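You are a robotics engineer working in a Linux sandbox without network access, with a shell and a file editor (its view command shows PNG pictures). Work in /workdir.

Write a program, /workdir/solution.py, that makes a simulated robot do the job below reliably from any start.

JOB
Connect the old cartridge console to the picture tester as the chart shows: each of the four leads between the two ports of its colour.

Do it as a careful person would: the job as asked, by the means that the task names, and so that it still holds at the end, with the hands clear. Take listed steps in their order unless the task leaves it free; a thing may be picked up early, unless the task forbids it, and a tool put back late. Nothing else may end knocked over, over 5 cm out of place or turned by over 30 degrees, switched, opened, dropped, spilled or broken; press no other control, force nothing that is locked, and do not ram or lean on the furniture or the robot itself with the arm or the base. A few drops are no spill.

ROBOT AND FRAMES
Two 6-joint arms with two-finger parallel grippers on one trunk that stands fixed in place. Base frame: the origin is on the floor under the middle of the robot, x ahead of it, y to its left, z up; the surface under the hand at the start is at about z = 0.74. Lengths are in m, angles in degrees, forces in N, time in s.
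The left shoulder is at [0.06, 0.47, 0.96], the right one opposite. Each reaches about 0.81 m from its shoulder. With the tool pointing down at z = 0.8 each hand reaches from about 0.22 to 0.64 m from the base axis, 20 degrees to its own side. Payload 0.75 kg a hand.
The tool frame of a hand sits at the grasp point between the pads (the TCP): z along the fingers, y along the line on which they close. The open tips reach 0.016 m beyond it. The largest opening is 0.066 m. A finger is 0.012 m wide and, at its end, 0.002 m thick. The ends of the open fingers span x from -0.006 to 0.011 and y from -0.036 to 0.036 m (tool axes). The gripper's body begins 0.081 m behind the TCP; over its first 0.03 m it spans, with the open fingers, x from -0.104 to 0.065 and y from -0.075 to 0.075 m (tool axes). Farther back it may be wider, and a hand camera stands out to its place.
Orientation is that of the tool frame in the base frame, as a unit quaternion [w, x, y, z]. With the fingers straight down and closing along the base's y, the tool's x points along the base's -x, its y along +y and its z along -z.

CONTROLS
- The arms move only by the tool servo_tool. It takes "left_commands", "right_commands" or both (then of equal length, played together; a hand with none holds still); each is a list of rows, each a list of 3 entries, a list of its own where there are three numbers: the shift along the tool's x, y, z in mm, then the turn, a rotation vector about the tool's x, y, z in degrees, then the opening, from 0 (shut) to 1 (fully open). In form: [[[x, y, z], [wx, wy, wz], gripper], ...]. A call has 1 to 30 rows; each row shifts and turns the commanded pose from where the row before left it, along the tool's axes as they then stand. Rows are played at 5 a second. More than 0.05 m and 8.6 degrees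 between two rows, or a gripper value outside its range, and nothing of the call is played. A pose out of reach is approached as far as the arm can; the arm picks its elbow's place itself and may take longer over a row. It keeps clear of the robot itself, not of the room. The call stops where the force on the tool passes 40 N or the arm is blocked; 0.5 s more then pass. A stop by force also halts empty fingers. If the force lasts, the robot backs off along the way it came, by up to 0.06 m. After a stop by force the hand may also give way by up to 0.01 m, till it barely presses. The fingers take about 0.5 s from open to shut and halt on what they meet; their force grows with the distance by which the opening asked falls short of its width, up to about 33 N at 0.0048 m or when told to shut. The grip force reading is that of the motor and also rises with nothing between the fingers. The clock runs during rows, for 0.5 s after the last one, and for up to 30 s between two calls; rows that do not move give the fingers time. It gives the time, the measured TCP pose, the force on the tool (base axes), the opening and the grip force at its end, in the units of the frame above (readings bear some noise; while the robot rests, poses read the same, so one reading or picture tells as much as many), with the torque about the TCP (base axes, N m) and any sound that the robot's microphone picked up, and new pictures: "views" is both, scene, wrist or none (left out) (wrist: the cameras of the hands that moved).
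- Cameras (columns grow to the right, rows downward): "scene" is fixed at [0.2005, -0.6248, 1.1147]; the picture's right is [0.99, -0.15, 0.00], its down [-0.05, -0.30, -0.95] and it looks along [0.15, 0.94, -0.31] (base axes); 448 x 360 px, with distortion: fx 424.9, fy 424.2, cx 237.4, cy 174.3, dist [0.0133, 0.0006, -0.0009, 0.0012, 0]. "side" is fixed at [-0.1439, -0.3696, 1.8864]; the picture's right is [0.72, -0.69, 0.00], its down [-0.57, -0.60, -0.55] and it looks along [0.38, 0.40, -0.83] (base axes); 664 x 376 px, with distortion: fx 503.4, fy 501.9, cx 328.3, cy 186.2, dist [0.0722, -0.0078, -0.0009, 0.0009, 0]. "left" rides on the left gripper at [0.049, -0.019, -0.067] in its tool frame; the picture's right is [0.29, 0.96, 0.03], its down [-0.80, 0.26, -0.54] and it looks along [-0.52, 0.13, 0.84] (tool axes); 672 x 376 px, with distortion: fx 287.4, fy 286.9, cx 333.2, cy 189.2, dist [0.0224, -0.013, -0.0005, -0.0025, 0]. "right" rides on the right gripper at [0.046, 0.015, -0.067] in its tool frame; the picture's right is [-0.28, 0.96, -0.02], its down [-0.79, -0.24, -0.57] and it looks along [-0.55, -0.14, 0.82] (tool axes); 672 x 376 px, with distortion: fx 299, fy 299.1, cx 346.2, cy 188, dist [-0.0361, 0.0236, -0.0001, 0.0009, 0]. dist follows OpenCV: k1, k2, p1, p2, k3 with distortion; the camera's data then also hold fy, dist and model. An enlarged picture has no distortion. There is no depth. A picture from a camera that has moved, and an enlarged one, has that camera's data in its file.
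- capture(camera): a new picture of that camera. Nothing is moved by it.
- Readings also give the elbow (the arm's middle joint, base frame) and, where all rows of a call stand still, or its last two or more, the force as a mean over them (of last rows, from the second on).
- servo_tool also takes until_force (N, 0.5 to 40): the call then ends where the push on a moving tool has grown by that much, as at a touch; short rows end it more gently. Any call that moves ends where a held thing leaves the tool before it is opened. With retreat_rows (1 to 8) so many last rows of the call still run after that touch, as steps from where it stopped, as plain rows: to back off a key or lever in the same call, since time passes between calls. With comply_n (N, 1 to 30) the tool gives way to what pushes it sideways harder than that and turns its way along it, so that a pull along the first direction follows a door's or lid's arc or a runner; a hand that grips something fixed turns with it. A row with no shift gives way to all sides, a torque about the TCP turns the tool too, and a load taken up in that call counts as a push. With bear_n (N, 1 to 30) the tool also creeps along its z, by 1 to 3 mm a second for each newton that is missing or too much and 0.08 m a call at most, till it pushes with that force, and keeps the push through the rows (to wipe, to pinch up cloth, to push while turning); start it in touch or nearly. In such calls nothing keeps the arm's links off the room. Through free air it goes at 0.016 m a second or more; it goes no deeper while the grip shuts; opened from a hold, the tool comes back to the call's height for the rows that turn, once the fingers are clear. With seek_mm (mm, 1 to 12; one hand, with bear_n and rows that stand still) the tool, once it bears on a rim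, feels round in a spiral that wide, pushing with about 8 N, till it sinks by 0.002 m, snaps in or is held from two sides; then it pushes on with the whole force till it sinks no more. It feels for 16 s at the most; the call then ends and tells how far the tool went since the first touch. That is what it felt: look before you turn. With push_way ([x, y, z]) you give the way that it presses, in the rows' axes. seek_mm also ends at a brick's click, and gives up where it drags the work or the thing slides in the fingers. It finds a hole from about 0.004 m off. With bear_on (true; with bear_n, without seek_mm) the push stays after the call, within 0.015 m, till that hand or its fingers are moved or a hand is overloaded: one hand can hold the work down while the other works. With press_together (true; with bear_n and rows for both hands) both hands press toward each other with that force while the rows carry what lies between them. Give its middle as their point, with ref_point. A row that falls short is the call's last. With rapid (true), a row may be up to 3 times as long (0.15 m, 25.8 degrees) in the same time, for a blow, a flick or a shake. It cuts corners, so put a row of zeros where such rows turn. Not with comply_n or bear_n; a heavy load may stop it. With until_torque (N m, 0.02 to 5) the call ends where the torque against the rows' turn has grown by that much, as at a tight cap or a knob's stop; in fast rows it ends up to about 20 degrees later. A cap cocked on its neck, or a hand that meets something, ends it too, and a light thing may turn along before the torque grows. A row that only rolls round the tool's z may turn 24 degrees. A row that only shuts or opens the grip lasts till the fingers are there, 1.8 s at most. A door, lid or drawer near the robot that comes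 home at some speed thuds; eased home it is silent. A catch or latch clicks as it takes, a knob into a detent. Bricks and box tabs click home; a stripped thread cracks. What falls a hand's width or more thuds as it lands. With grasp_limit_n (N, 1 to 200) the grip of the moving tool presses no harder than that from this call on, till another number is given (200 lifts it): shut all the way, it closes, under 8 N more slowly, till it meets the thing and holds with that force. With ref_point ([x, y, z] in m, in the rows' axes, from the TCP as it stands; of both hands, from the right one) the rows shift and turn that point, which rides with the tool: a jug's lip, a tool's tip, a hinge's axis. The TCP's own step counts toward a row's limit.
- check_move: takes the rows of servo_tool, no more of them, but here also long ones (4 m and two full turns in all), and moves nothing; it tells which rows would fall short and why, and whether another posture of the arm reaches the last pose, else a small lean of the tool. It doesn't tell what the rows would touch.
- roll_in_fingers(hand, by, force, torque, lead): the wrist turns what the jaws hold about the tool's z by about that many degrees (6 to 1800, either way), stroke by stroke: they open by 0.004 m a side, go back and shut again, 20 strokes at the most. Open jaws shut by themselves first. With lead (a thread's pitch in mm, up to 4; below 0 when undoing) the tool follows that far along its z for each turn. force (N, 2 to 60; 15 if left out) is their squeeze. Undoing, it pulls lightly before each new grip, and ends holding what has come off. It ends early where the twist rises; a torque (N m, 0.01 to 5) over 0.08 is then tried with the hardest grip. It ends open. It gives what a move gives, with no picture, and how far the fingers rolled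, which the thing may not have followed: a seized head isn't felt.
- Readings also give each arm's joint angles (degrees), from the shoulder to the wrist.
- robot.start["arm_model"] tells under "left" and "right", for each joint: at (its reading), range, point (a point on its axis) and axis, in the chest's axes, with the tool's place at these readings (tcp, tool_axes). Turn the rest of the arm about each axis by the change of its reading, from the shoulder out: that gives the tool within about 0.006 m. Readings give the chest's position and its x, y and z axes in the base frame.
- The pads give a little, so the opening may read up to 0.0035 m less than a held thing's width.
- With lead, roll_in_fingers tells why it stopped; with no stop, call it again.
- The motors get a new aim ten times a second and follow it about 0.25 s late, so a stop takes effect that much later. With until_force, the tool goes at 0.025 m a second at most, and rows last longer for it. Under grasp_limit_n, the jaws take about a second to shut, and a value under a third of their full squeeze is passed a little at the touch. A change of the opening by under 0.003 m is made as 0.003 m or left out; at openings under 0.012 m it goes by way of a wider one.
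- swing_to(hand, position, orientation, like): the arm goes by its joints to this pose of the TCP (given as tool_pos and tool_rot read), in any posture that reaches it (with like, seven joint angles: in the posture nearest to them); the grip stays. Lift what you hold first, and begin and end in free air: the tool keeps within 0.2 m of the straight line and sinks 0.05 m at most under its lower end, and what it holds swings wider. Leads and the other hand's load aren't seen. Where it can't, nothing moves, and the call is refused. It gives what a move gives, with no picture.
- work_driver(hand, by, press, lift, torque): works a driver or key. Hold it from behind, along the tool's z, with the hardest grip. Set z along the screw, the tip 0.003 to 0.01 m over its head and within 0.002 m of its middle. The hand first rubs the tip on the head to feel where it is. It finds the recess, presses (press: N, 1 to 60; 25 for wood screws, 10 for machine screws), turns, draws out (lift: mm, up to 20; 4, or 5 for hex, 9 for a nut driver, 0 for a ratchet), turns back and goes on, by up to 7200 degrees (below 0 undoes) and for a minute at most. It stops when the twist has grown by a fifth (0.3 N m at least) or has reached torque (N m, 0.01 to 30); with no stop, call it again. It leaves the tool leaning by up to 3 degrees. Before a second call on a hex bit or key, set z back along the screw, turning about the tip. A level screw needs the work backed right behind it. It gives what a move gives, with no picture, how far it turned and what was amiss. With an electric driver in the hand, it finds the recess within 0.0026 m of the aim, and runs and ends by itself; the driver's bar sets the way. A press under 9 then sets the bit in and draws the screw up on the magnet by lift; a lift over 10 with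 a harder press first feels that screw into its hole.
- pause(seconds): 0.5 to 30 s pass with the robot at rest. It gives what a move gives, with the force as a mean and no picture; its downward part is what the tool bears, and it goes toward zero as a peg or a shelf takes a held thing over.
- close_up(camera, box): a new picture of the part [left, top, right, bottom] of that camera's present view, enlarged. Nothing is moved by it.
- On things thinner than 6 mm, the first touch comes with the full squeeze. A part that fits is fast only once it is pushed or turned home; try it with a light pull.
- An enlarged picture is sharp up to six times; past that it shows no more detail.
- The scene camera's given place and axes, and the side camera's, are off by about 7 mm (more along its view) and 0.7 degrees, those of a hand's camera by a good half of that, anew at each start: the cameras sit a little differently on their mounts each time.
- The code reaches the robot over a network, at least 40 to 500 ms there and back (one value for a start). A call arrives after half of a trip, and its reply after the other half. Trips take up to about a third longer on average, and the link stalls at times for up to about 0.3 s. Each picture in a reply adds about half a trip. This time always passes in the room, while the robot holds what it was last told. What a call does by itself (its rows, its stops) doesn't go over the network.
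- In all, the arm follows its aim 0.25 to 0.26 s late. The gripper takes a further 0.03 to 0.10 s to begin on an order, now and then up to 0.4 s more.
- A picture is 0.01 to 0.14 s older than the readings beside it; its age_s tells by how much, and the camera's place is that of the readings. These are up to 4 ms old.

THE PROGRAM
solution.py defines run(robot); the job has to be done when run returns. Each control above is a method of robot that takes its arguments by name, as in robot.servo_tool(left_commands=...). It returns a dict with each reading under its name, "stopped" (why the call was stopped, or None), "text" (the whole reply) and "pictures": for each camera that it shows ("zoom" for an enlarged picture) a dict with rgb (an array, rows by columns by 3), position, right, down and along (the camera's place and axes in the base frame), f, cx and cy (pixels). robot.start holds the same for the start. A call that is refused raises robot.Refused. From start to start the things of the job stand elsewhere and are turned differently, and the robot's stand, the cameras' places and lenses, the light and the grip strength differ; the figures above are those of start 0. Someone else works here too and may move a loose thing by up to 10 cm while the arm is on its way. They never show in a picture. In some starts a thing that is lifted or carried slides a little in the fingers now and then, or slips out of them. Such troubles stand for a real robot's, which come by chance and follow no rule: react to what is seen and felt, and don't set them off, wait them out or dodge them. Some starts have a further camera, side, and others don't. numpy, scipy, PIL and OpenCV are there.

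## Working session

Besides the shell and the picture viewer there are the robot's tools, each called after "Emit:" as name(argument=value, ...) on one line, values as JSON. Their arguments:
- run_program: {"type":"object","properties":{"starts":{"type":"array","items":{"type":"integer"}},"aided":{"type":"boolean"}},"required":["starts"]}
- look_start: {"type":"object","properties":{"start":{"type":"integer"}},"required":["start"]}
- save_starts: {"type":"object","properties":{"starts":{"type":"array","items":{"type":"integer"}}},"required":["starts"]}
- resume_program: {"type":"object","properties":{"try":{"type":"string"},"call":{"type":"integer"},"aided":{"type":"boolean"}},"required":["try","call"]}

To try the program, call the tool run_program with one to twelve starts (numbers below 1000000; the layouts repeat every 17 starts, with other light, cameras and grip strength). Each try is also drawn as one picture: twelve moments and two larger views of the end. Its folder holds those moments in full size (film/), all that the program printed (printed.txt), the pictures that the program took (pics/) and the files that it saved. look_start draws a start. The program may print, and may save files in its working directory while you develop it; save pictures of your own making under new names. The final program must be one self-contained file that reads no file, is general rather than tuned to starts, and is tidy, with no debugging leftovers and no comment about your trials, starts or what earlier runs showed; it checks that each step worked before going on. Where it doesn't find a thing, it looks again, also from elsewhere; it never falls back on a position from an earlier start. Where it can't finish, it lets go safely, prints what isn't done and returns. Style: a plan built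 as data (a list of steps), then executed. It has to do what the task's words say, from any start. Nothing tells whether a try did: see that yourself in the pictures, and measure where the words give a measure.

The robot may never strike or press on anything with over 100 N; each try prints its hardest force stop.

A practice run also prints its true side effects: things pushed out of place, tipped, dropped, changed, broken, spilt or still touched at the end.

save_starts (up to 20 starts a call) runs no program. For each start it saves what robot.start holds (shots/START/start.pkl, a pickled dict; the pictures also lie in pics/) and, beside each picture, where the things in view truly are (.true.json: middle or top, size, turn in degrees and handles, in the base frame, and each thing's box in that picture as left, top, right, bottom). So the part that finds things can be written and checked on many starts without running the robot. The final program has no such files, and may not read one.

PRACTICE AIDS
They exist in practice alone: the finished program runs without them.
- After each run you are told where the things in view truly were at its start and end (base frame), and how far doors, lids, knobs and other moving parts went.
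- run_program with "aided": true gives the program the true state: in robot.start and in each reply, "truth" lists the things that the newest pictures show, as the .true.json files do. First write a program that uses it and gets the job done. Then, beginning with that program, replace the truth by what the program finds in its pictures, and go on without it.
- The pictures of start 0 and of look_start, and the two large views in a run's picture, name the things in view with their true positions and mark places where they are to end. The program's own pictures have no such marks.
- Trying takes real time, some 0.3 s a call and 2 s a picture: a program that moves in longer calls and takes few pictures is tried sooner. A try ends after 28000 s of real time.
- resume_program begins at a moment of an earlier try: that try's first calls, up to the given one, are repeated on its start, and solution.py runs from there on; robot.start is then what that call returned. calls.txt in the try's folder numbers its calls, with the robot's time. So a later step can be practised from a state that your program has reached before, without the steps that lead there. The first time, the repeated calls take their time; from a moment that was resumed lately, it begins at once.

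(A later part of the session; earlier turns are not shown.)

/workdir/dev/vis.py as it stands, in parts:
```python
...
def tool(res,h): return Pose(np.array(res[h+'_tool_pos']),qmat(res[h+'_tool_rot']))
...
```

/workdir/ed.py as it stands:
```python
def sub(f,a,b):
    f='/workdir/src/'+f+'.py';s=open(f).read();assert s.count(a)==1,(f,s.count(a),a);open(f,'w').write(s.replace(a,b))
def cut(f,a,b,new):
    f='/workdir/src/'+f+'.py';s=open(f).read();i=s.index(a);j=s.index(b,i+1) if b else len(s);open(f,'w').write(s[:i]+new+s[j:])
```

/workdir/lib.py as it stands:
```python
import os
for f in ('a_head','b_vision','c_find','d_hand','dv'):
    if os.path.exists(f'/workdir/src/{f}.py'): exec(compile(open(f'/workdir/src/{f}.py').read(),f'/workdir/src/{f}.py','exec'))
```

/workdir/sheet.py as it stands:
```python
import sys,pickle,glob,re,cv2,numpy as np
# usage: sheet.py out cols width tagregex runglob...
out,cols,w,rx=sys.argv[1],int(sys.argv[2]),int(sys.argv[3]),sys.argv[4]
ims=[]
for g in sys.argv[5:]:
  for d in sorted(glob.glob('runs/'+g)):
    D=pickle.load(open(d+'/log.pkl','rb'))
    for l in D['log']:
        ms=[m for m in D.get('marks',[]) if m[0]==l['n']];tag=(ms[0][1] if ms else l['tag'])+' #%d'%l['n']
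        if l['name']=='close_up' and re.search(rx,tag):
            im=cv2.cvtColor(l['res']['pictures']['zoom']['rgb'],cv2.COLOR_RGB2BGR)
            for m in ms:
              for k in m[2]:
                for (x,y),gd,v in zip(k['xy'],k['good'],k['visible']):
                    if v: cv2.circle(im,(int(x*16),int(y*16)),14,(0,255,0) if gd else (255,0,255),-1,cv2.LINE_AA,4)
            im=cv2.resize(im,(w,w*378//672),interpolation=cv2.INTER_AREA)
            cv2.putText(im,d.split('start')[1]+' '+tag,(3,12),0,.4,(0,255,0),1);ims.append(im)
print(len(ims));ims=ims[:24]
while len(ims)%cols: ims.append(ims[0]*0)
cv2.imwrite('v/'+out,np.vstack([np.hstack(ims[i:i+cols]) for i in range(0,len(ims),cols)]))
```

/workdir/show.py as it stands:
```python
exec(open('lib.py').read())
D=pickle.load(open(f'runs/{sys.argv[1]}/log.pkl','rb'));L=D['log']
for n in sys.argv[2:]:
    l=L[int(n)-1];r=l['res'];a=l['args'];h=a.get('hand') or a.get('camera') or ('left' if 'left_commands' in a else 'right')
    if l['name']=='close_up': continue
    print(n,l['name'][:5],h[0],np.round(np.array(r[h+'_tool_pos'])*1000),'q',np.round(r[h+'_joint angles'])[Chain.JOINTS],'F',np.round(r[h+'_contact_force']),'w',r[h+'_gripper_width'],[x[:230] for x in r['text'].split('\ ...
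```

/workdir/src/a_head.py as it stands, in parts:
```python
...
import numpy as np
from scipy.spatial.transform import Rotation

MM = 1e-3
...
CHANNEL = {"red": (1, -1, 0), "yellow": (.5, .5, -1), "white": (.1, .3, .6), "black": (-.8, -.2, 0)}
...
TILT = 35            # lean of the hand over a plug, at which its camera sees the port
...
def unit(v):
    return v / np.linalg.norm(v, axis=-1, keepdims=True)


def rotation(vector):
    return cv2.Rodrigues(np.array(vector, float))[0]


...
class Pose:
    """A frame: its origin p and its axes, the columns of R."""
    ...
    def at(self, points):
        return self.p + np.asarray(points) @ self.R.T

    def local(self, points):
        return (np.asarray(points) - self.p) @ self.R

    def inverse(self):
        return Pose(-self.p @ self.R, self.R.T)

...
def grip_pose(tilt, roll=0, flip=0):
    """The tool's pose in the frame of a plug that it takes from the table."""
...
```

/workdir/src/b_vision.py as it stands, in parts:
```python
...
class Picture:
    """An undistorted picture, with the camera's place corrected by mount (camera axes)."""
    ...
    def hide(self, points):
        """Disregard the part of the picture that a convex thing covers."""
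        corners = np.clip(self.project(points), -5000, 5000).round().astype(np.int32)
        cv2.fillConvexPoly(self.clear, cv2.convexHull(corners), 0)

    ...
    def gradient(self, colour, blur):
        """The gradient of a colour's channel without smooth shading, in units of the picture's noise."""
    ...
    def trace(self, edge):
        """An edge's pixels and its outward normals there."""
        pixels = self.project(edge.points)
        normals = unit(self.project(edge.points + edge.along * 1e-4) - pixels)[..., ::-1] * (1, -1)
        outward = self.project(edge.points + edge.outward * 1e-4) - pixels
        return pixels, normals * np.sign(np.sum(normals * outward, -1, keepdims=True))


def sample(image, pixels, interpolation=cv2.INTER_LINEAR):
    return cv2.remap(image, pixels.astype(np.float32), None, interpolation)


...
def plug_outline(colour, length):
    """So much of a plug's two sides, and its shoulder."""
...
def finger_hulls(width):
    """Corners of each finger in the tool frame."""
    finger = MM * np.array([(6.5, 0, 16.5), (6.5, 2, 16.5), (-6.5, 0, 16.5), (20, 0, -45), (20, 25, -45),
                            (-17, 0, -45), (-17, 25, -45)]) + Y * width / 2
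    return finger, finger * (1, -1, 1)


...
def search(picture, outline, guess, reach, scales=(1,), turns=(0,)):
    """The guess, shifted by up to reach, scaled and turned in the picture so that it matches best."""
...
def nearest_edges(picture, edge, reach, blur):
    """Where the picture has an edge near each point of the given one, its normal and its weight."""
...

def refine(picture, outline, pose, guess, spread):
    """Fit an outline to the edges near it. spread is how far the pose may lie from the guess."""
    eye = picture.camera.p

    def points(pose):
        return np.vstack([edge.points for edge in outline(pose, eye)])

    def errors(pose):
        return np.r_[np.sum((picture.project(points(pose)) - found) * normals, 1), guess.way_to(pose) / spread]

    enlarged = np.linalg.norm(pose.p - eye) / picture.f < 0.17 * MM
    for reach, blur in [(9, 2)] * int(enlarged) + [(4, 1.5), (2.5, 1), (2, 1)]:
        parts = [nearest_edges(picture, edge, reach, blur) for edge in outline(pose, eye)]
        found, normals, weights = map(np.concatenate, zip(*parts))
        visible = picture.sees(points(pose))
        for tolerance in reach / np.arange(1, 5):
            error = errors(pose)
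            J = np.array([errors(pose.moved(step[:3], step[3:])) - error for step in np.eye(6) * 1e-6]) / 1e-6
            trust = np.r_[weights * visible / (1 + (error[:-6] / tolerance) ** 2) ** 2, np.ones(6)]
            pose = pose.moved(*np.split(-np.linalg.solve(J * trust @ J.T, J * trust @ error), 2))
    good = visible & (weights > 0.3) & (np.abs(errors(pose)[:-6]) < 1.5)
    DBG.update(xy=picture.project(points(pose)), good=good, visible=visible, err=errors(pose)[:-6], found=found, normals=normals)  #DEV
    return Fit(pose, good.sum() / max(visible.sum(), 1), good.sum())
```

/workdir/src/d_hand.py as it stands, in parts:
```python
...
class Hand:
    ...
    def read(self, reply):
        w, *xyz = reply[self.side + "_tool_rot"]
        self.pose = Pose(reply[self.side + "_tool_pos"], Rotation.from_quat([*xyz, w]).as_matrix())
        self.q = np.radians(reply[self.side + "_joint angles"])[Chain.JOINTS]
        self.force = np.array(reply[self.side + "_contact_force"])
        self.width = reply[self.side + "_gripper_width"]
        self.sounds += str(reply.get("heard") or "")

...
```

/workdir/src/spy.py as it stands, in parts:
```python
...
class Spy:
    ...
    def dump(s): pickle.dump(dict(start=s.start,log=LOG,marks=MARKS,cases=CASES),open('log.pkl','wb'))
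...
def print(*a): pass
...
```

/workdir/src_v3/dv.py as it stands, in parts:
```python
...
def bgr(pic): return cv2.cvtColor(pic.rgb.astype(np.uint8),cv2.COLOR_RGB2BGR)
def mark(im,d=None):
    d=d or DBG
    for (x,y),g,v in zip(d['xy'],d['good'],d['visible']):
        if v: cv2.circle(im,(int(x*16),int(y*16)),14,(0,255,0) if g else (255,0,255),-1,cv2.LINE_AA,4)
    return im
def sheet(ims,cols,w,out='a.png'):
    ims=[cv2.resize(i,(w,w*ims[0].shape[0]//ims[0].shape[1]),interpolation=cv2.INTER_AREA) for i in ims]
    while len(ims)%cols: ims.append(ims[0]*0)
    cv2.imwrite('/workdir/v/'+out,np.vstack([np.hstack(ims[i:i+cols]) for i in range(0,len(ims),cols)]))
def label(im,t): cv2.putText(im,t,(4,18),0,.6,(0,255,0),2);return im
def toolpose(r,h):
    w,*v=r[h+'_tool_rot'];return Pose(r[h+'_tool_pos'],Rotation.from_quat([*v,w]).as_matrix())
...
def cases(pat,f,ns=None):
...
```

```bash
cd /workdir && python3 sheet.py a.png 2 900 '#(121|122|133|134)$' '044_start0'; python3 show.py 044_start0 120 123 126; awk '/^== tester white/{f=1} f' runs/044_start0/out.txt | grep -E "port|SETB|roll" | sed -n '28,90p' | sed -E 's/port d\[[^]]*\] //; s/ang.*F/F/' | tr -d '\n' | sed 's/  #/|/g'
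```

```text
4
120 servo r [378.  49. 787.] q [ 66.  47.  81. -60.  29. -62.] F [-2. -2. -1.] w 0.0097 ["right joints allow a turn about the tool's z of: [230.0, -110.0]"]
123 servo r [379.  50. 787.] q [ 66.  47.  81. -60.  28. -62.] F [-3. -1.  0.] w 0.0097 ["right joints allow a turn about the tool's z of: [230.0, -110.0]"]
126 servo r [379.  52. 788.] q [ 66.  48.  80. -59.  29. -62.] F [-4. -1. -4.] w 0.0097 ["right joints allow a turn about the tool's z of: [240.0, -110.0]"]
|187 99 0.77 tip[1.2 0.6 -5.9] F[-4 1 -0]|192 94 0.83 tip[-10.8 0.9 4.0] F[-1 -2 -0]|198 96 0.76 tip[-1.6 -0.2 0.9] F[2 6 -0]|208 92 0.8 tip[1.4 0.6 2.8] F[-2 1 0]|211 92 0.78 tip[1.2 -2.9 -0.6] F[-3 -4 0]|214 93 0.79 tip[1.5 -2.4 -0.8] F[-4 -3 1]|217 97 0.79 tip[1.1 -0.7 -2.0] F[0 1 0]|220 96 0.79 tip[1.5 0.1 -2.6] F[-3 0 -0]|223 97 0.79 tip[1.3 -0.5 -3.0] F[-2 4 -0]|226 98 0.79 tip[1.5 0.4 -2.8] F[-4 -1 -0]|229 98 0.78 tip[1.3 -0.5 -4.5] F[-2 3 -0]|230 SETBACK the plug does not snap in|290 roll 25|297 67 0.69 tip[-12.6 -0.7 0.9] F[1 4 -3]|297 76 0.78 tip[-12.3 -0.5 0.6] F[1 4 -3]|303 90 0.67 tip[-3.5 -1.3 -2.4] F[2 1 1]|303 90 0.67 tip[-3.5 -1.3 -2.4] F[2 1 1]|313 86 0.76 tip[2.8 -0.3 -1.6] F[1 3 -1]|316 85 0.72 tip[2.6 -4.7 -5.1] F[-1 3 -2]|319 89 0.74 tip[3.1 -5.5 -6.1] F[-2 2 -3]|322 54 0.41 tip[4.5 -7.9 -7.7] F[0 4 -4]|322 31 0.26 tip[-0.1 -12.4 2.1] F[1 4 -3]|326 95 0.71 tip[2.9 -13.2 -4.6] F[-1 1 -3]|329 104 0.72 tip[2.4 -15.8 -6.9] F[-1 0 -2]|332 91 0.69 tip[2.6 -13.0 -3.2] F[-2 1 -2]|332 91 0.69 tip[2.6 -13.0 -3.2] F[-2 1 -2]|335 104 0.72 tip[2.4 -15.5 -4.7] F[-2 0 -0]|338 92 0.7 tip[2.5 -14.8 -2.1] F[-4 -0 -4]|338 92 0.7 tip[2.5 -14.8 -2.1] F[-4 -0 -4]|341 91 0.68 tip[2.3 -15.6 -2.1] F[-3 -0 -0]|341 91 0.68 tip[2.3 -15.6 -2.1] F[-3 -0 -0]|344 85 0.69 tip[2.4 -14.9 0.3] F[-6 -2 -0]|344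 85 0.69 tip[2.4 -14.9 0.3] F[-6 -2 -0]|347 90 0.68 tip[2.2 -16.1 -0.4] F[-3 -1 1]|347 90 0.68 tip[2.2 -16.1 -0.4] F[-3 -1 1]|350 81 0.72 tip[1.0 -19.0 7.5] F[-5 -3 1]|355 56 0.78 tip[-12.4 5.5 1.1] F[1 -0 -0]|359 98 0.72 tip[-1.8 -0.1 -1.5] F[-0 0 -2]|369 81 0.7 tip[2.3 1.0 1.5] F[-2 -2 -0]|372 84 0.76 tip[0.9 -3.6 3.0] F[0 2 -1]|375 81 0.75 tip[1.1 -1.3 5.6] F[-2 2 -3]|378 82 0.75 tip[0.9 -3.1 4.3] F[-2 -0 -0]|381 79 0.72 tip[1.0 -3.4 4.8] F[-3 4 -3]|384 78 0.78 tip[0.9 -5.3 5.3] F[-3 0 -0]|387 78 0.8 tip[1.0 -6.2 6.8] F[-6 1 -3]|390 75 0.77 tip[0.8 -7.2 6.5] F[-4 1 -0]|398 77 0.78 tip[-10.6 -1.8 1.4] F[0 -0 -3]|402 91 0.75 tip[-3.0 -0.1 -3.0] F[-1 -3 1]|412 96 0.76 tip[0.9 1.4 -1.8] F[-3 -6 1]|422 98 0.76 tip[2.5 5.2 -6.7] F[-4 -5 0]|425 94 0.74 tip[2.3 6.8 -4.2] F[-3 -2 -1]|428 96 0.76 tip[2.2 6.0 -4.0] F[-3 1 -2]|431 94 0.75 tip[0.7 0.0 -1.6] F[-4 -0 2]|434 93 0.75 tip[0.8 0.6 0.0] F[-4 1 -3]|437 93 0.75 tip[0.6 -0.1 -0.5] F[-3 1 -1]|440 91 0.73 tip[0.6 0.6 0.4] F[-4 2 -4]|443 90 0.72 tip[0.4 0.1 -0.1] F[-4 -1 1]|448 73 0.76 tip[-10.8 -0.8 1.5] F[-1 -5 1]|454 86 0.71 tip[-3.6 0.8 0.9] F[-0 -5 2]|464 92 0.74 tip[0.9 0.6 0.1] F[-0 1 -1]|474 97 0.78 tip[0.6 0.4 -0.5] F[-0 10 -8]|484 95 0.77 tip[0.9 0.5 0.1] F[-5 1 -8]|492 99 0.81 tip[0.7 1.3 0.3] F[-6 -1 1]
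```

View /workdir/v/a.png

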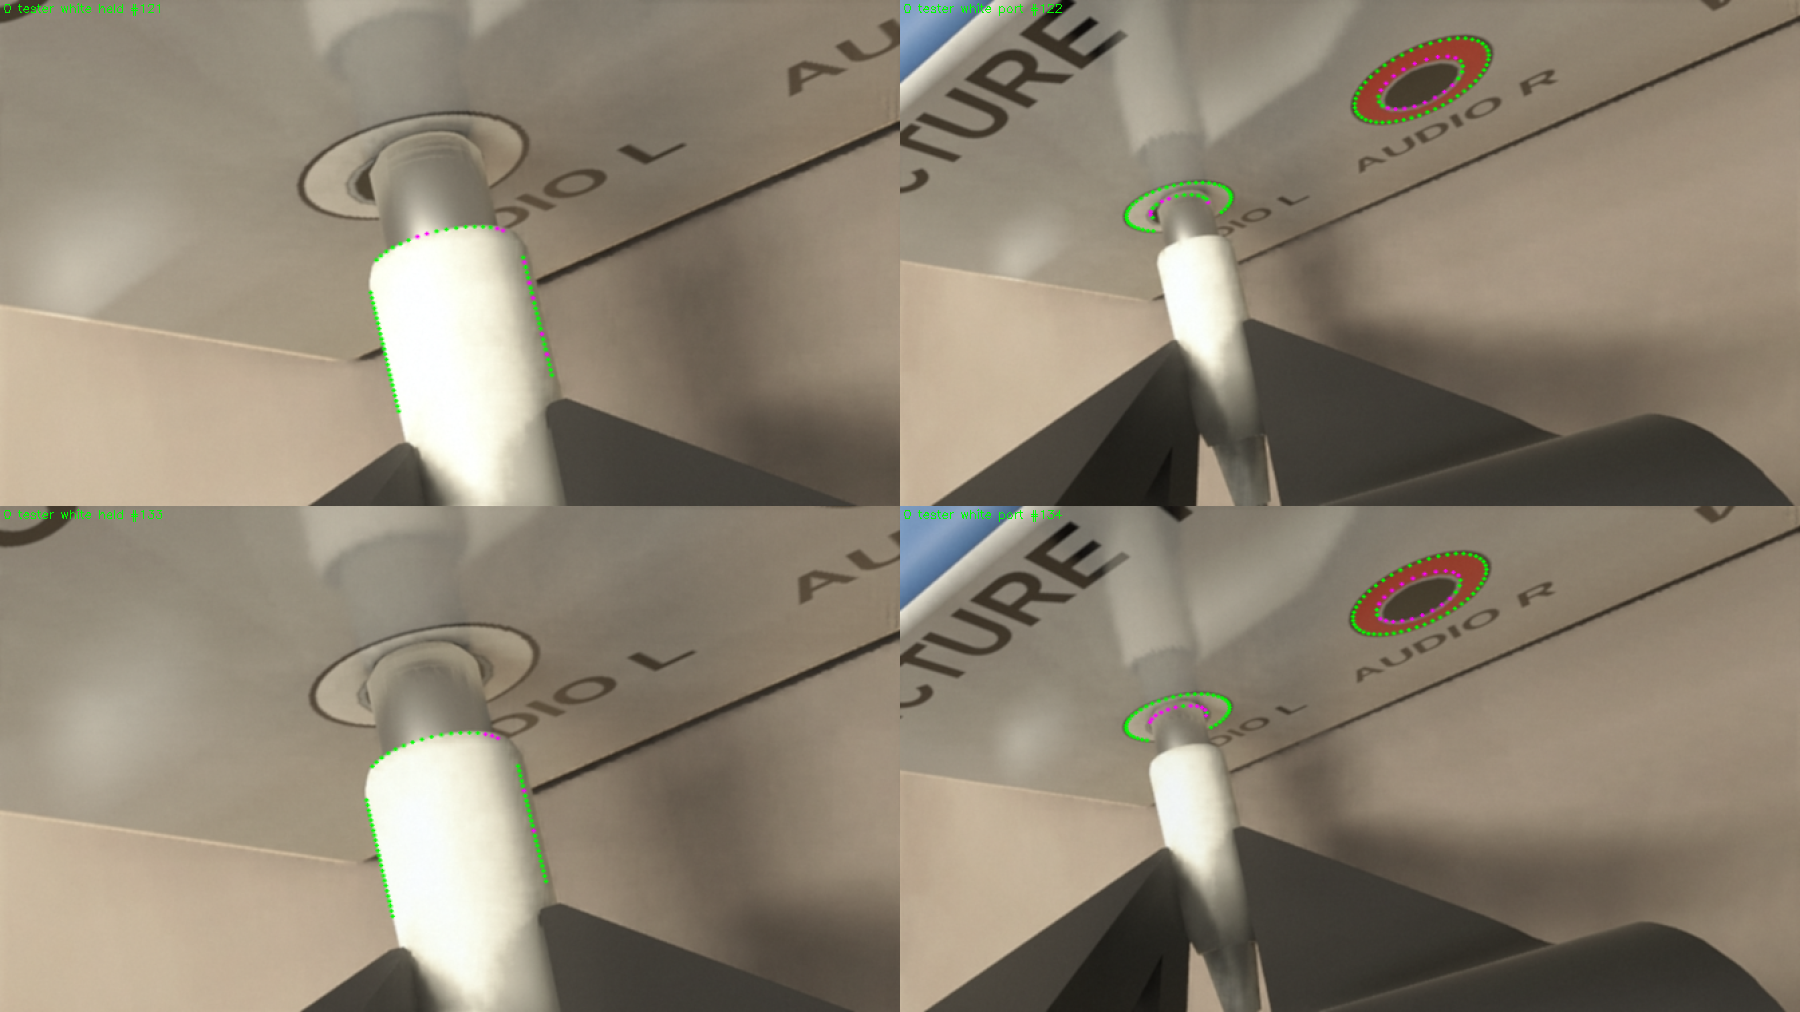

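```bash
cd /workdir && cat > t21.py <<'E'
import glob,re,sys,numpy as np
V=lambda s:np.array(s.split(),float)
for g in sys.argv[1:]:
  for d in sorted(glob.glob(f'runs/{g}*')):
    print(d)
    for b in open(d+'/out.txt').read().split('== ')[1:]:
        if ' roll ' not in b: continue
        tag=b[0]+b.split()[1][:3];H=[];I=[];h=None
        for l in b.split('\n'):
            m=re.search(r' held \[(.*?)\] tilt (\S+)',l)
            if m:
                p=V(m.group(1));t=np.radians(float(m.group(2)));h=(p[2]-12)*np.cos(t)-p[0]*np.sin(t);y=p[1]
            m=re.search(r' port d.*tip\[(.*?)\]',l)
            if m:
                o=V(m.group(1))
                if o[0]<3 and not I: H.append((h,y))
                elif 3<o[0]<7.5 and np.abs(o[1:]).max()<4: I.append((h,y,*o[1:]))
            if ' roll ' in l: h0=h;roll=l.split()[-1]
        e=re.findall(r'down err\[(.*?)\].*toolz\[\S+ (\S+)\]',b)[-1];s=re.findall(r'sink \[(.*?)\]',b)[-1]
        print('  ',tag,'r',roll,e[1],'lift %.1f'%(V(e[0])[2]-V(s)[2]),'h0 %.1f'%h0,'h,y',np.round(np.median(H,0),1),'in: h,y,off',np.round(np.median(I,0),1) if I else '', 'true h %.1f'%(np.median(I,0)[[0,3]].sum()) if I else '')
E
python3 t21.py 040_start4 043_start0 044 043_start3 045 043_start10 046
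```

```text
runs/040_start4
   cwhi r 0 -0 lift 0.1 h0 -0.5 h,y [-0.7 -0.1] in: h,y,off [-0.5 -0.4 -0.2 -0. ] true h -0.5
   cyel r 0 -7 lift -0.1 h0 2.8 h,y [ 1.9 -0.2] in: h,y,off [ 2.4 -0.1 -0.2 -0.3] true h 2.1
   cbla r 0 -7 lift 0.0 h0 3.6 h,y [ 3.  -0.2] in: h,y,off [ 3.3 -0.2 -0.3 -0.7] true h 2.6
   cred r 0 7 lift 0.1 h0 1.7 h,y [1.1 0. ] in: h,y,off [ 1.4  0.2 -0.2 -0.3] true h 1.1
   tbla r -15 -0 lift 0.0 h0 0.4 h,y [ 1.9 -0.1] in: h,y,off [ 1.  -0.1 -0.2 -2.6] true h -1.7
   twhi r 0 7 lift -0.1 h0 -1.4 h,y [-1.3  0.3] in: h,y,off [-1.9  0.4  0.   0.2] true h -1.7
   tred r 0 -0 lift 0.1 h0 0.7 h,y [0.5 0.4] in: h,y,off [ 1.3  0.4  0.2 -0.8] true h 0.5
   tyel r 0 -0 lift 0.1 h0 0.3 h,y [-0.8  0.3] in: h,y,off [-0.3  0.1  0.1 -0.7] true h -1.0
runs/043_start0
   cyel r 0 -7 lift 0.0 h0 4.0 h,y [3.9 0.2] in: h,y,off [ 4.   0.4 -0.4 -1.2] true h 2.8
   cwhi r 0 -0 lift 0.0 h0 1.6 h,y [1.6 0.2] in: h,y,off [ 1.3  0.2 -0.1  0. ] true h 1.3
   cbla r 15 -0 lift 0.0 h0 3.6 h,y [2.9 0.1] in: h,y,off [ 3.2  0.4  0.  -1.9] true h 1.3
   cred r 0 -0 lift 0.1 h0 3.2 h,y [2.6 0.2] in: h,y,off [ 2.6  0.4 -0.2 -0.9] true h 1.7
runs/044_start0
   twhi r 15 7 lift 5.2 h0 3.4 h,y [ 6.6 -0.3] in: h,y,off  
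   twhi r 25 7 lift 3.9 h0 7.0 h,y [ 8.4 -0.9] in: h,y,off  
   tbla r 0 -0 lift -0.1 h0 3.3 h,y [3.8 0.6] in: h,y,off [ 3.8  0.7  0.4 -1.8] true h 2.0
   tyel r 0 -0 lift -0.1 h0 2.8 h,y [2.5 0.8] in: h,y,off [ 2.5  0.5  0.2 -0.8] true h 1.7
   tred r 25 -0 lift 0.0 h0 3.0 h,y [3.  0.3] in: h,y,off [ 3.   0.6  0.7 -1.2] true h 1.8
runs/043_start3
   cyel r 0 -0 lift 1.1 h0 6.2 h,y [6.  0.2] in: h,y,off [ 5.8  0.4 -0.2 -0.6] true h 5.2
   cbla r 0 -0 lift 0.0 h0 5.9 h,y [5.  0.5] in: h,y,off [ 5.4  0.6 -0.3 -1.2] true h 4.2
   cwhi r 0 -7 lift 0.0 h0 9.6 h,y [7.3 2. ] in: h,y,off  
   cred r 0 7 lift 0.0 h0 6.8 h,y [6.3 0.4] in: h,y,off [ 6.3  0.4  0.  -0.6] true h 5.7
runs/045_start3
   twhi r 0 7 lift 0.0 h0 6.1 h,y [ 5.6 -0.3] in: h,y,off [ 4.8 -0.6  0.   0.2] true h 5.0
   tbla r -15 -0 lift 0.0 h0 5.9 h,y [ 5.8 -0.6] in: h,y,off [ 5.8 -0.4 -0.  -1. ] true h 4.8
   tyel r 0 7 lift -0.1 h0 5.6 h,y [ 5.4 -0.7] in: h,y,off [ 4.9 -0.8  0.4 -1. ] true h 3.9
   tred r 0 -0 lift 0.0 h0 5.6 h,y [ 5.2 -0.6] in: h,y,off [ 5.5 -0.5  0.2 -1.8] true h 3.7
runs/043_start10
   cwhi r 0 -11 lift 0.0 h0 3.2 h,y [7.5 1.3] in: h,y,off [ 8.1  1.2  0.  -0.4] true h 7.7
   cyel r 15 -11 lift 0.0 h0 3.6 h,y [3.6 0.5] in: h,y,off [ 4.8  0.7 -0.2 -1.8] true h 3.0
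   cbla r 15 -0 lift 0.0 h0 2.4 h,y [2.2 0.2] in: h,y,off [ 2.6  0.4  0.1 -1.6] true h 1.0
   cred r 0 -7 lift 0.2 h0 4.3 h,y [4.  0.3] in: h,y,off [ 4.1  0.2 -0.4 -1.2] true h 3.0
runs/046_start10
   tred r 0 11 lift 0.0 h0 7.6 h,y [ 6.2 -0. ] in: h,y,off [ 5.6 -0.1  0.5 -1. ] true h 4.6
   tyel r 0 -0 lift 0.1 h0 0.0 h,y [-0.9 -0.4] in: h,y,off [-0.7  0.3  0.1 -0.2] true h -0.9
   twhi r 15 7 lift 0.1 h0 0.7 h,y [ 4.2 -0.6] in: h,y,off [ 5.2 -0.8  1.9 -2.8] true h 2.4
   tbla r 0 -0 lift 0.0 h0 2.8 h,y [2.5 0.2] in: h,y,off [ 3.7 -0.1  0.2 -1.7] true h 2.0
```

```bash
cd /workdir && grep -B9 -E "#(61|28.) shut" runs/044_start0/out.txt | cut -c1-110; python3 - <<'E'
exec(open('lib.py').read())
D=pickle.load(open('runs/044_start0/log.pkl','rb'));L=D['log']
ims=[]
for n in (68,121,180,433,473,491):
    l=L[n-1]
    if l['name']!='close_up': print(n,l['name']);continue
    im=cv2.cvtColor(l['res']['pictures']['zoom']['rgb'],cv2.COLOR_RGB2BGR)
    k=[m for m in D['marks'] if m[0]==n][0][2][0]
    for (x,y),v in list(zip(k['xy'],k['visible']))[::4]:
        if v: cv2.circle(im,(int(x*16),int(y*16)),12,(0,200,0),-1,cv2.LINE_AA,4)
    ims.append(label(im[:,150:530].copy(),str(n)))
sheet(ims,3,560)
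E
```

```text
  #47 lying white [382 -87 748] -55 [(61, 0.95), (38, 0.76)]
     sink [-2.2 -0.9 14.7] [-2 -4 2]
     sink [-0.8 1.9 10.6] [1 0 0]
     sink [-1.5 -1.3 9.4] [1 1 0]
     sink [-0.5 -2.0 5.1] [-2 -4 2]
     sink [0.6 1.2 2.9] [-2 -5 1]
     sink [-0.1 1.2 0.9] [2 4 6]
     sink [-0.0 1.2 0.9] [-3 -4 9]
  #60 down err[-0.9 0.8 0.9] F[-2 -3 7] toolz[35 7]  room21
  #61 shut 0.0097
--
  #268 lying white [379 -88 749] -56 [(61, 0.96), (41, 0.76)]
  #271 lying white [378 -87 749] -56 [(62, 0.95), (38, 0.77)]
     sink [-1.9 -2.6 10.0] [-0 3 0]
     sink [-0.8 -0.1 8.9] [-2 -5 2]
     sink [-0.2 0.2 5.6] [-3 -5 2]
     sink [-0.2 -0.1 3.4] [-2 -3 2]
     sink [-0.1 -0.5 0.4] [-5 -6 4]
     sink [0.1 -0.2 0.4] [-6 -10 8]
  #282 down err[0.2 0.1 0.4] F[-4 -2 9] toolz[35 7]  room24
  #283 shut 0.0103
```

View /workdir/v/a.png

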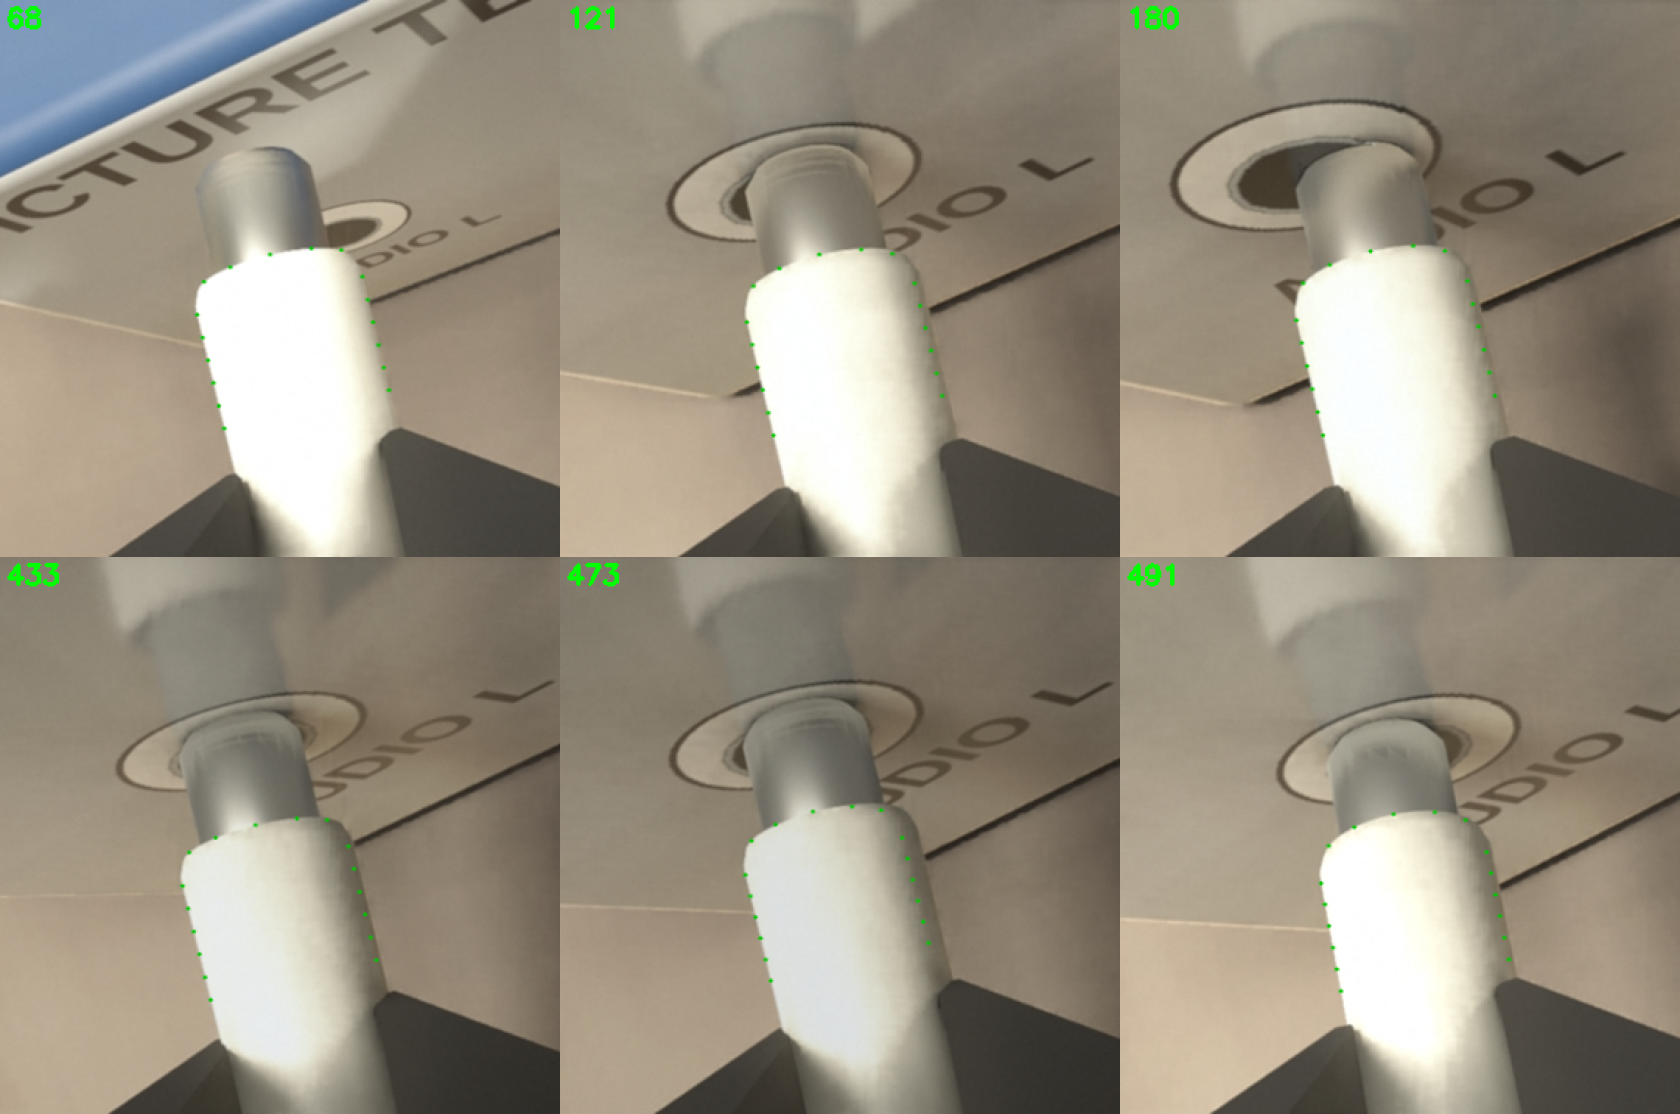

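```bash
cd /workdir && cat t16.py lib.py; cat > t22.py <<'E'
exec(open('lib.py').read())
C=[]
for pat in ('02*','03*','04*'):
  for d in sorted(glob.glob('runs/'+pat)):
    try: cs=list(cases(d[5:],'find_held'))
    except Exception as e: continue
    for s,n,pic,a,res in cs:
        if res is not None: C.append(dict(run=d[5:],n=n,rgb=pic.rgb.astype(np.uint8),f=pic.f,c=pic.centre,cam=(pic.camera.p,pic.camera.R),clear=np.packbits(pic.clear>0),col=a[0],guess=(a[1].p,a[1].R),res=(res.p,res.R))) if a[0]=='white' else 0
pickle.dump(C,open('/tmp/white.pkl','wb'))
from collections import Counter
print(Counter(c['run'] for c in C))
E
python3 t22.py
```

```text
exec(open('lib.py').read())
ims=[];N=0
for d in sorted(glob.glob('runs/030*')+glob.glob('runs/02[89]*')+glob.glob('runs/039*')):
    D=pickle.load(open(d+'/log.pkl','rb'));L=D['log'];txt=open(d+'/out.txt').read().split('\n')
    for i,l in enumerate(txt):
        if ' roll ' in l or 'not sit right' in l:
            n=int(l.split()[0][1:]);e=L[n-1];h=e['args']['camera'];c=[c for c in D['cases'] if c['n']==n-1]
            if not c or not e['tag']: continue
            r=next(x['res'] for x in L[n-1::-1] if 'left_tool_pos' in x['res']);tool=toolpose(r,h)
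            pic=Picture(e['res']['pictures']['zoom'],np.zeros(3));pic.camera.p=c[0]['cam']
            for f in finger_hulls(r[h+'_gripper_width']): pic.hide(tool.at(f))
            p=find_held(pic,e['tag'].split()[1],tool@grip_pose(TILT).inverse());b=DBG['best'];q=tool.inverse()@b.pose;N+=1
            old=np.array(re.search(r'\[(.*?)\]',txt[i-1]).group(1).split(),float)
            if b.share<.85 or np.linalg.norm(q.p*1000-old)>1.5: print(d,n,e['tag'],np.round(q.p*1000,1),old,b.count,round(b.share,2));ims.append(label(mark(bgr(pic)),str(n)))
print(N);sheet(ims[:12],4,420)
import os
for f in ('a_head','b_vision','c_find','d_hand','dv'):
    if os.path.exists(f'/workdir/src/{f}.py'): exec(compile(open(f'/workdir/src/{f}.py').read(),f'/workdir/src/{f}.py','exec'))
Counter({'044_start0': 72, '040_start4': 20, '045_start3': 19, '046_start10': 15, '040_start3': 14, '043_start3': 7, '043_start0': 5, '043_start10': 3})
```

```bash
cd /workdir && cat > t22.py <<'E'
exec(open('lib.py').read())
import re
C=[]
for d in sorted(glob.glob('runs/02[2-9]*')+glob.glob('runs/03*')+glob.glob('runs/04*')):
    try: D=pickle.load(open(d+'/log.pkl','rb'));L=D['log'];txt=open(d+'/out.txt').read()
    except Exception: continue
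    if not D.get('cases'): continue
    for m in re.finditer(r'#(\d+) held \[(.*?)\] tilt (\S+) yaw (\S+) (\d+) (\S+)',txt):
        n=int(m.group(1));e=L[n-1]
        if len(e['tag'].split())<2 or e['tag'].split()[1] not in CHANNEL or e['name']!='close_up' or float(m.group(6))<.6: continue
        h=e['args']['camera'];c=[c for c in D['cases'] if L[c['n']-1]['args']['camera']==h]
        if not c: continue
        p0=Picture(L[c[-1]['n']-1]['res']['pictures']['zoom'],np.zeros(3));mount=p0.camera.local(c[-1]['cam'])
        r=next((x['res'] for x in L[n-1::-1] if 'left_tool_pos' in x['res']),D['start']);tool=toolpose(r,h)
        t,y=np.radians([float(m.group(3)),float(m.group(4))]);ax=unit(np.array([np.cos(t),y,np.sin(t)]));R=grip_pose(TILT).inverse().R;R=rotation(np.cross(R[:,0],ax))@R
        col=e['tag'].split()[1]
        if col=='white' or n%3==0: C.append(dict(run=d[5:],n=n,h=h,shot=e['res']['pictures']['zoom'],mount=mount,tool=(tool.p,tool.R),w=r[h+'_gripper_width'],col=col,held=(np.array(m.group(2).split(),float)*MM,R)))
pickle.dump(C,open('/tmp/held.pkl','wb'))
from collections import Counter
print(len(C),Counter((c['run'],c['h'][0]) for c in C if c['col']=='white'))
E
python3 t22.py
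cat > t23.py <<'E'
exec(open('lib.py').read())
from itertools import groupby
C=[c for c in pickle.load(open('/tmp/held.pkl','rb')) if c['col']=='white'];ims=[]
for k,g in groupby(C,lambda c:(c['run'],c['h'])):
    g=list(g)
    for c in g[min(2,len(g)-1)::25]:
        pic=Picture(c['shot'],c['mount']);P=Pose(*c['tool'])@Pose(*c['held']);im=np.zeros((200,400,3),np.uint8)+40
        for j,e in enumerate(list(plug_outline('white',.008)(P,pic.camera.p))[:2]):
            px,nm=pic.trace(e);st=np.arange(-20,20);S=sample(pic.rgb,px[:,None]+st[:,None]*nm[:,None])
            im[:48,j*200:j*200+200]=cv2.resize(S[...,::-1],(200,48),interpolation=0)
            for ch,col in enumerate([(0,0,255),(0,255,0),(255,120,0)]): cv2.polylines(im,[np.c_[j*200+np.arange(40)*5+2,199-S.mean(0)[:,ch]*.58].astype(np.int32)],0,col)
            im[48:,j*200+102]=120
        cv2.putText(im,f"{c['run']} {c['h'][0]} {c['n']}",(4,195),0,.45,(255,255,255));im[:,-2:]=0;ims.append(im)
print(len(ims));sheet(ims[-30:],5,360)
E
python3 t23.py
```

```text
355 Counter({('044_start0', 'r'): 73, ('034_start4', 'l'): 19, ('045_start3', 'r'): 19, ('046_start10', 'r'): 15, ('040_start3', 'l'): 14, ('040_start4', 'l'): 12, ('030_start10', 'l'): 11, ('030_start3', 'l'): 10, ('039_start4', 'l'): 10, ('040_start4', 'r'): 8, ('043_start3', 'l'): 7, ('039_start0', 'l'): 6, ('043_start10', 'l'): 6, ('043_start0', 'l'): 5, ('030_start4', 'r'): 4})
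17
```

View /workdir/v/a.png

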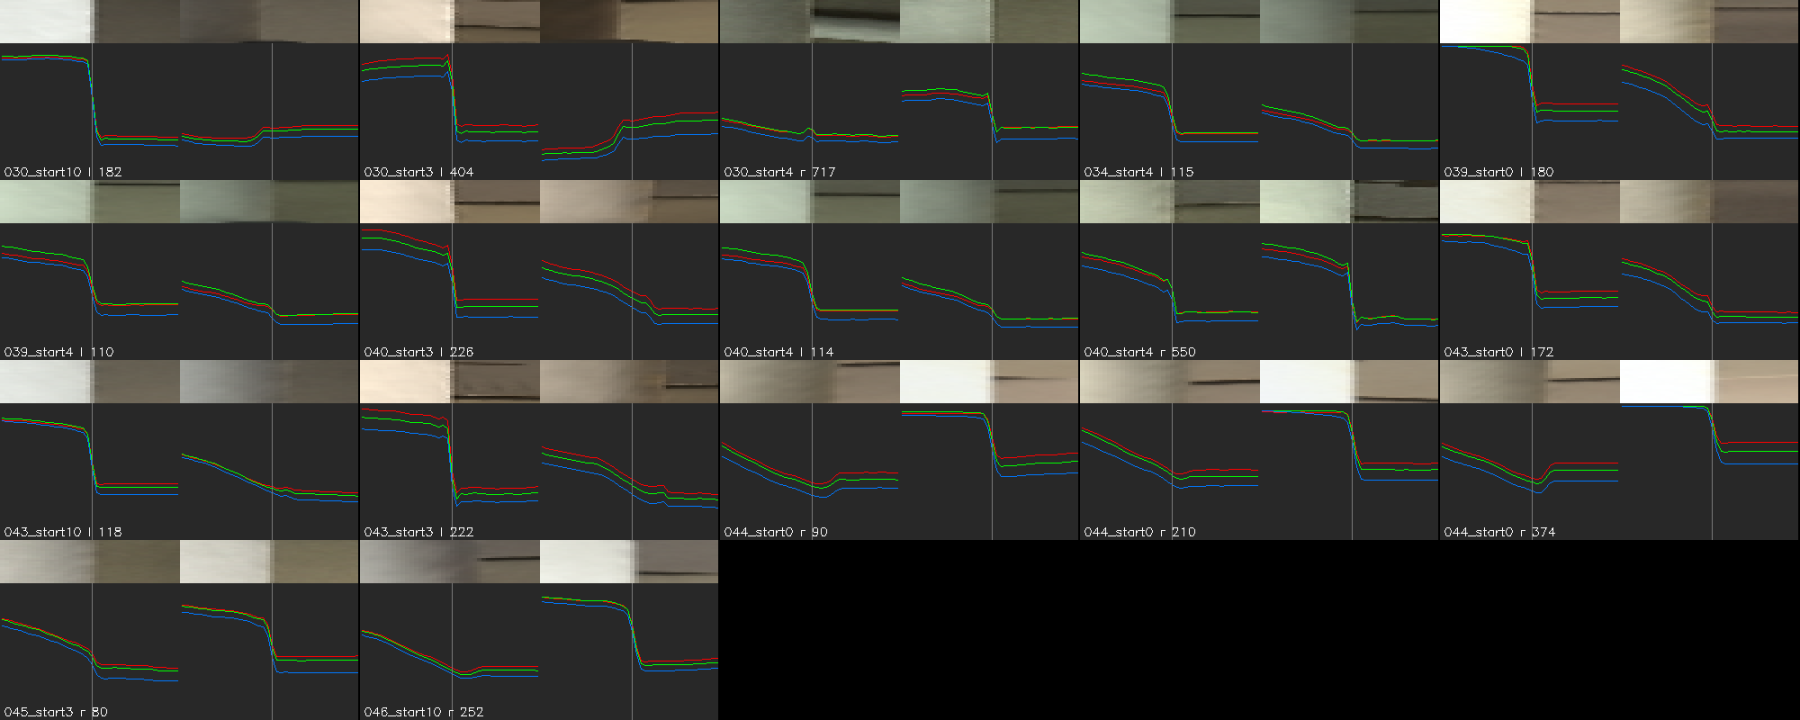

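```bash
cd /workdir && rm -rf src_v4 && cp -r src src_v4 && python3 - <<'E'
from ed import *
sub('a_head',"from scipy.spatial","from scipy.ndimage import maximum_filter1d, median_filter\nfrom scipy.spatial")
sub('b_vision','''def refine(picture, outline, pose, guess, spread):
''','''def outermost_edges(picture, edge, reach, blur):
    """As nearest_edges, but for a step of either sign beyond which the picture is even."""
    pixels, normals = picture.trace(edge)
    steps = np.arange(-reach, 1.5 * reach + 9, 0.5)
    strip = sample(cv2.GaussianBlur(picture.rgb, (0, 0), min(blur, 0.8)),
                   pixels[:, None] + steps[:, None] * normals[:, None], cv2.INTER_CUBIC)
    slope = np.linalg.norm(median_filter(np.gradient(strip, 0.5, axis=1), (9, 1, 1)), axis=2)
    beyond = maximum_filter1d(slope, 11, axis=1)[:, 12:-5]
    contrast = (slope * (slope == maximum_filter1d(slope, 3, axis=1)))[:, :-17] / (beyond + 0.5)
    return pixels + steps[contrast.argmax(1), None] * normals, normals, np.clip(contrast.max(1) - 0.5, 0, 1)


def refine(picture, outline, pose, guess, spread, finder=nearest_edges):
''')
sub('b_vision',"parts = [nearest_edges(picture","parts = [finder(picture")
E
cat > t24.py <<'E'
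exec(open('lib.py').read())
from itertools import groupby
C=[c for c in pickle.load(open('/tmp/held.pkl','rb')) if c['col'] in sys.argv[1:]];ims=[]
def H(p): t=np.arcsin(p.R[2,0]);return [(p.p[2]*1000-12)*np.cos(t)-p.p[0]*1000*np.sin(t),p.p[2]*1000,p.p[1]*1000,np.degrees(t)]
for k,g in groupby(C,lambda c:(c['run'],c['h'],c['col'])):
    A=[];B=[]
    for i,c in enumerate(g):
        pic=Picture(c['shot'],c['mount']);tool=Pose(*c['tool']);P=tool@Pose(*c['held'])
        for f in finger_hulls(c['w']): pic.hide(tool.at(f))
        if i==0: G=grip_pose(TILT).inverse()
        f=refine(pic,plug_outline(c['col'],.011),P,tool@G,np.repeat([.02,.15],3),outermost_edges);G=tool.inverse()@f.pose
        A.append(H(Pose(*c['held'])));B.append(H(G)+[f.share])
        if i%25==2: ims.append(label(mark(bgr(pic))[60:340,200:480].copy(),f"{k[0]} {c['n']}"))
    print(*k,len(A),np.round(np.median(A,0),1),np.round(np.std(A,0),1),'->',np.round(np.median(B,0),1),np.round(np.std(B,0),1),round(min(b[-1] for b in B),2))
sheet(ims,6,280)
E
python3 t24.py white
```

```text
030_start10 left white 11 [-1.1 19.2 -0.7 34.7] [0.4 0.3 0.2 0.4] -> [ 0.8 21.2 -0.3 35.2  1. ] [0.3 0.3 0.2 0.4 0. ] 0.98
030_start3 left white 10 [ 6.9 25.8 -0.1 31. ] [0.7 0.8 0.4 2.2] -> [ 8.6 27.8  0.4 32.5  1. ] [1.4 1.3 0.5 1.3 0. ] 0.9
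030_start4 right white 4 [ 4.6 22.   0.7 20.2] [0.2 0.3 0.1 1.1] -> [ 4.5 21.9  0.7 19.3  1. ] [0.1 0.4 0.1 1.6 0. ] 0.96
034_start4 left white 19 [-1.9 17.7  0.5 26. ] [0.7 3.1 0.2 9. ] -> [-2.  17.8  0.5 27.9  1. ] [1.  3.1 0.2 8.3 0. ] 0.92
039_start0 left white 6 [ 0.7 22.1  0.8 37.2] [0.2 0.4 0.2 0.6] -> [ 0.7 22.1  0.8 37.2  1. ] [0.2 0.4 0.2 0.7 0. ] 1.0
039_start4 left white 10 [ 0.1 21.4 -0.2 39. ] [0.3 0.3 0.2 1.2] -> [ 0.2 21.4 -0.2 39.1  1. ] [0.3 0.4 0.2 1.2 0. ] 1.0
040_start3 left white 14 [ 6.  26.7  1.2 38.6] [2.  2.1 0.6 1. ] -> [ 4.2 25.1  0.7 38.6  1. ] [0.2 0.2 0.1 0.8 0. ] 0.93
040_start4 left white 12 [-0.6 22.  -0.2 41.3] [0.2 0.3 0.2 0.9] -> [-0.5 22.  -0.1 41.2  1. ] [0.2 0.3 0.2 0.9 0. ] 1.0
040_start4 right white 8 [-1.7 21.8  0.4 39.7] [0.4 0.9 0.2 2.9] -> [-1.6 21.8  0.5 39.4  1. ] [0.4 0.9 0.2 3.  0. ] 1.0
043_start0 left white 5 [ 1.6 22.9  0.1 32.4] [0.1 0.1 0.1 0.4] -> [ 1.7 22.9  0.1 32.3  1. ] [0.1 0.1 0.1 0.4 0. ] 1.0
043_start10 left white 6 [ 5.8 26.   0.6 30.3] [2.2 2.3 0.5 2.5] -> [ 2.  23.1 -0.  31.   1. ] [0.8 0.9 0.1 2.  0.1] 0.88
043_start3 left white 7 [ 9.  31.8  1.7 41.7] [1.2 1.3 0.3 1.9] -> [ 4.2 25.8  0.1 39.5  1. ] [0.3 0.5 0.3 1.8 0. ] 0.91
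044_start0 right white 73 [ 6.6 30.8 -0.4 37.7] [1.7 2.2 0.5 3.1] -> [ 2.5 25.1  0.6 35.5  1. ] [0.6 1.4 0.2 3.  0. ] 0.91
045_start3 right white 19 [ 5.4 24.9 -0.3 28.6] [0.5 2.  0.3 5.3] -> [ 5.4 24.8 -0.4 28.1  1. ] [0.5 2.  0.2 5.4 0. ] 1.0
046_start10 right white 15 [ 3.3 26.9 -0.6 35. ] [1.2 1.3 0.3 2.8] -> [ 0.5 23.9 -0.  34.8  1. ] [0.3 1.2 0.2 3.6 0. ] 0.95
```

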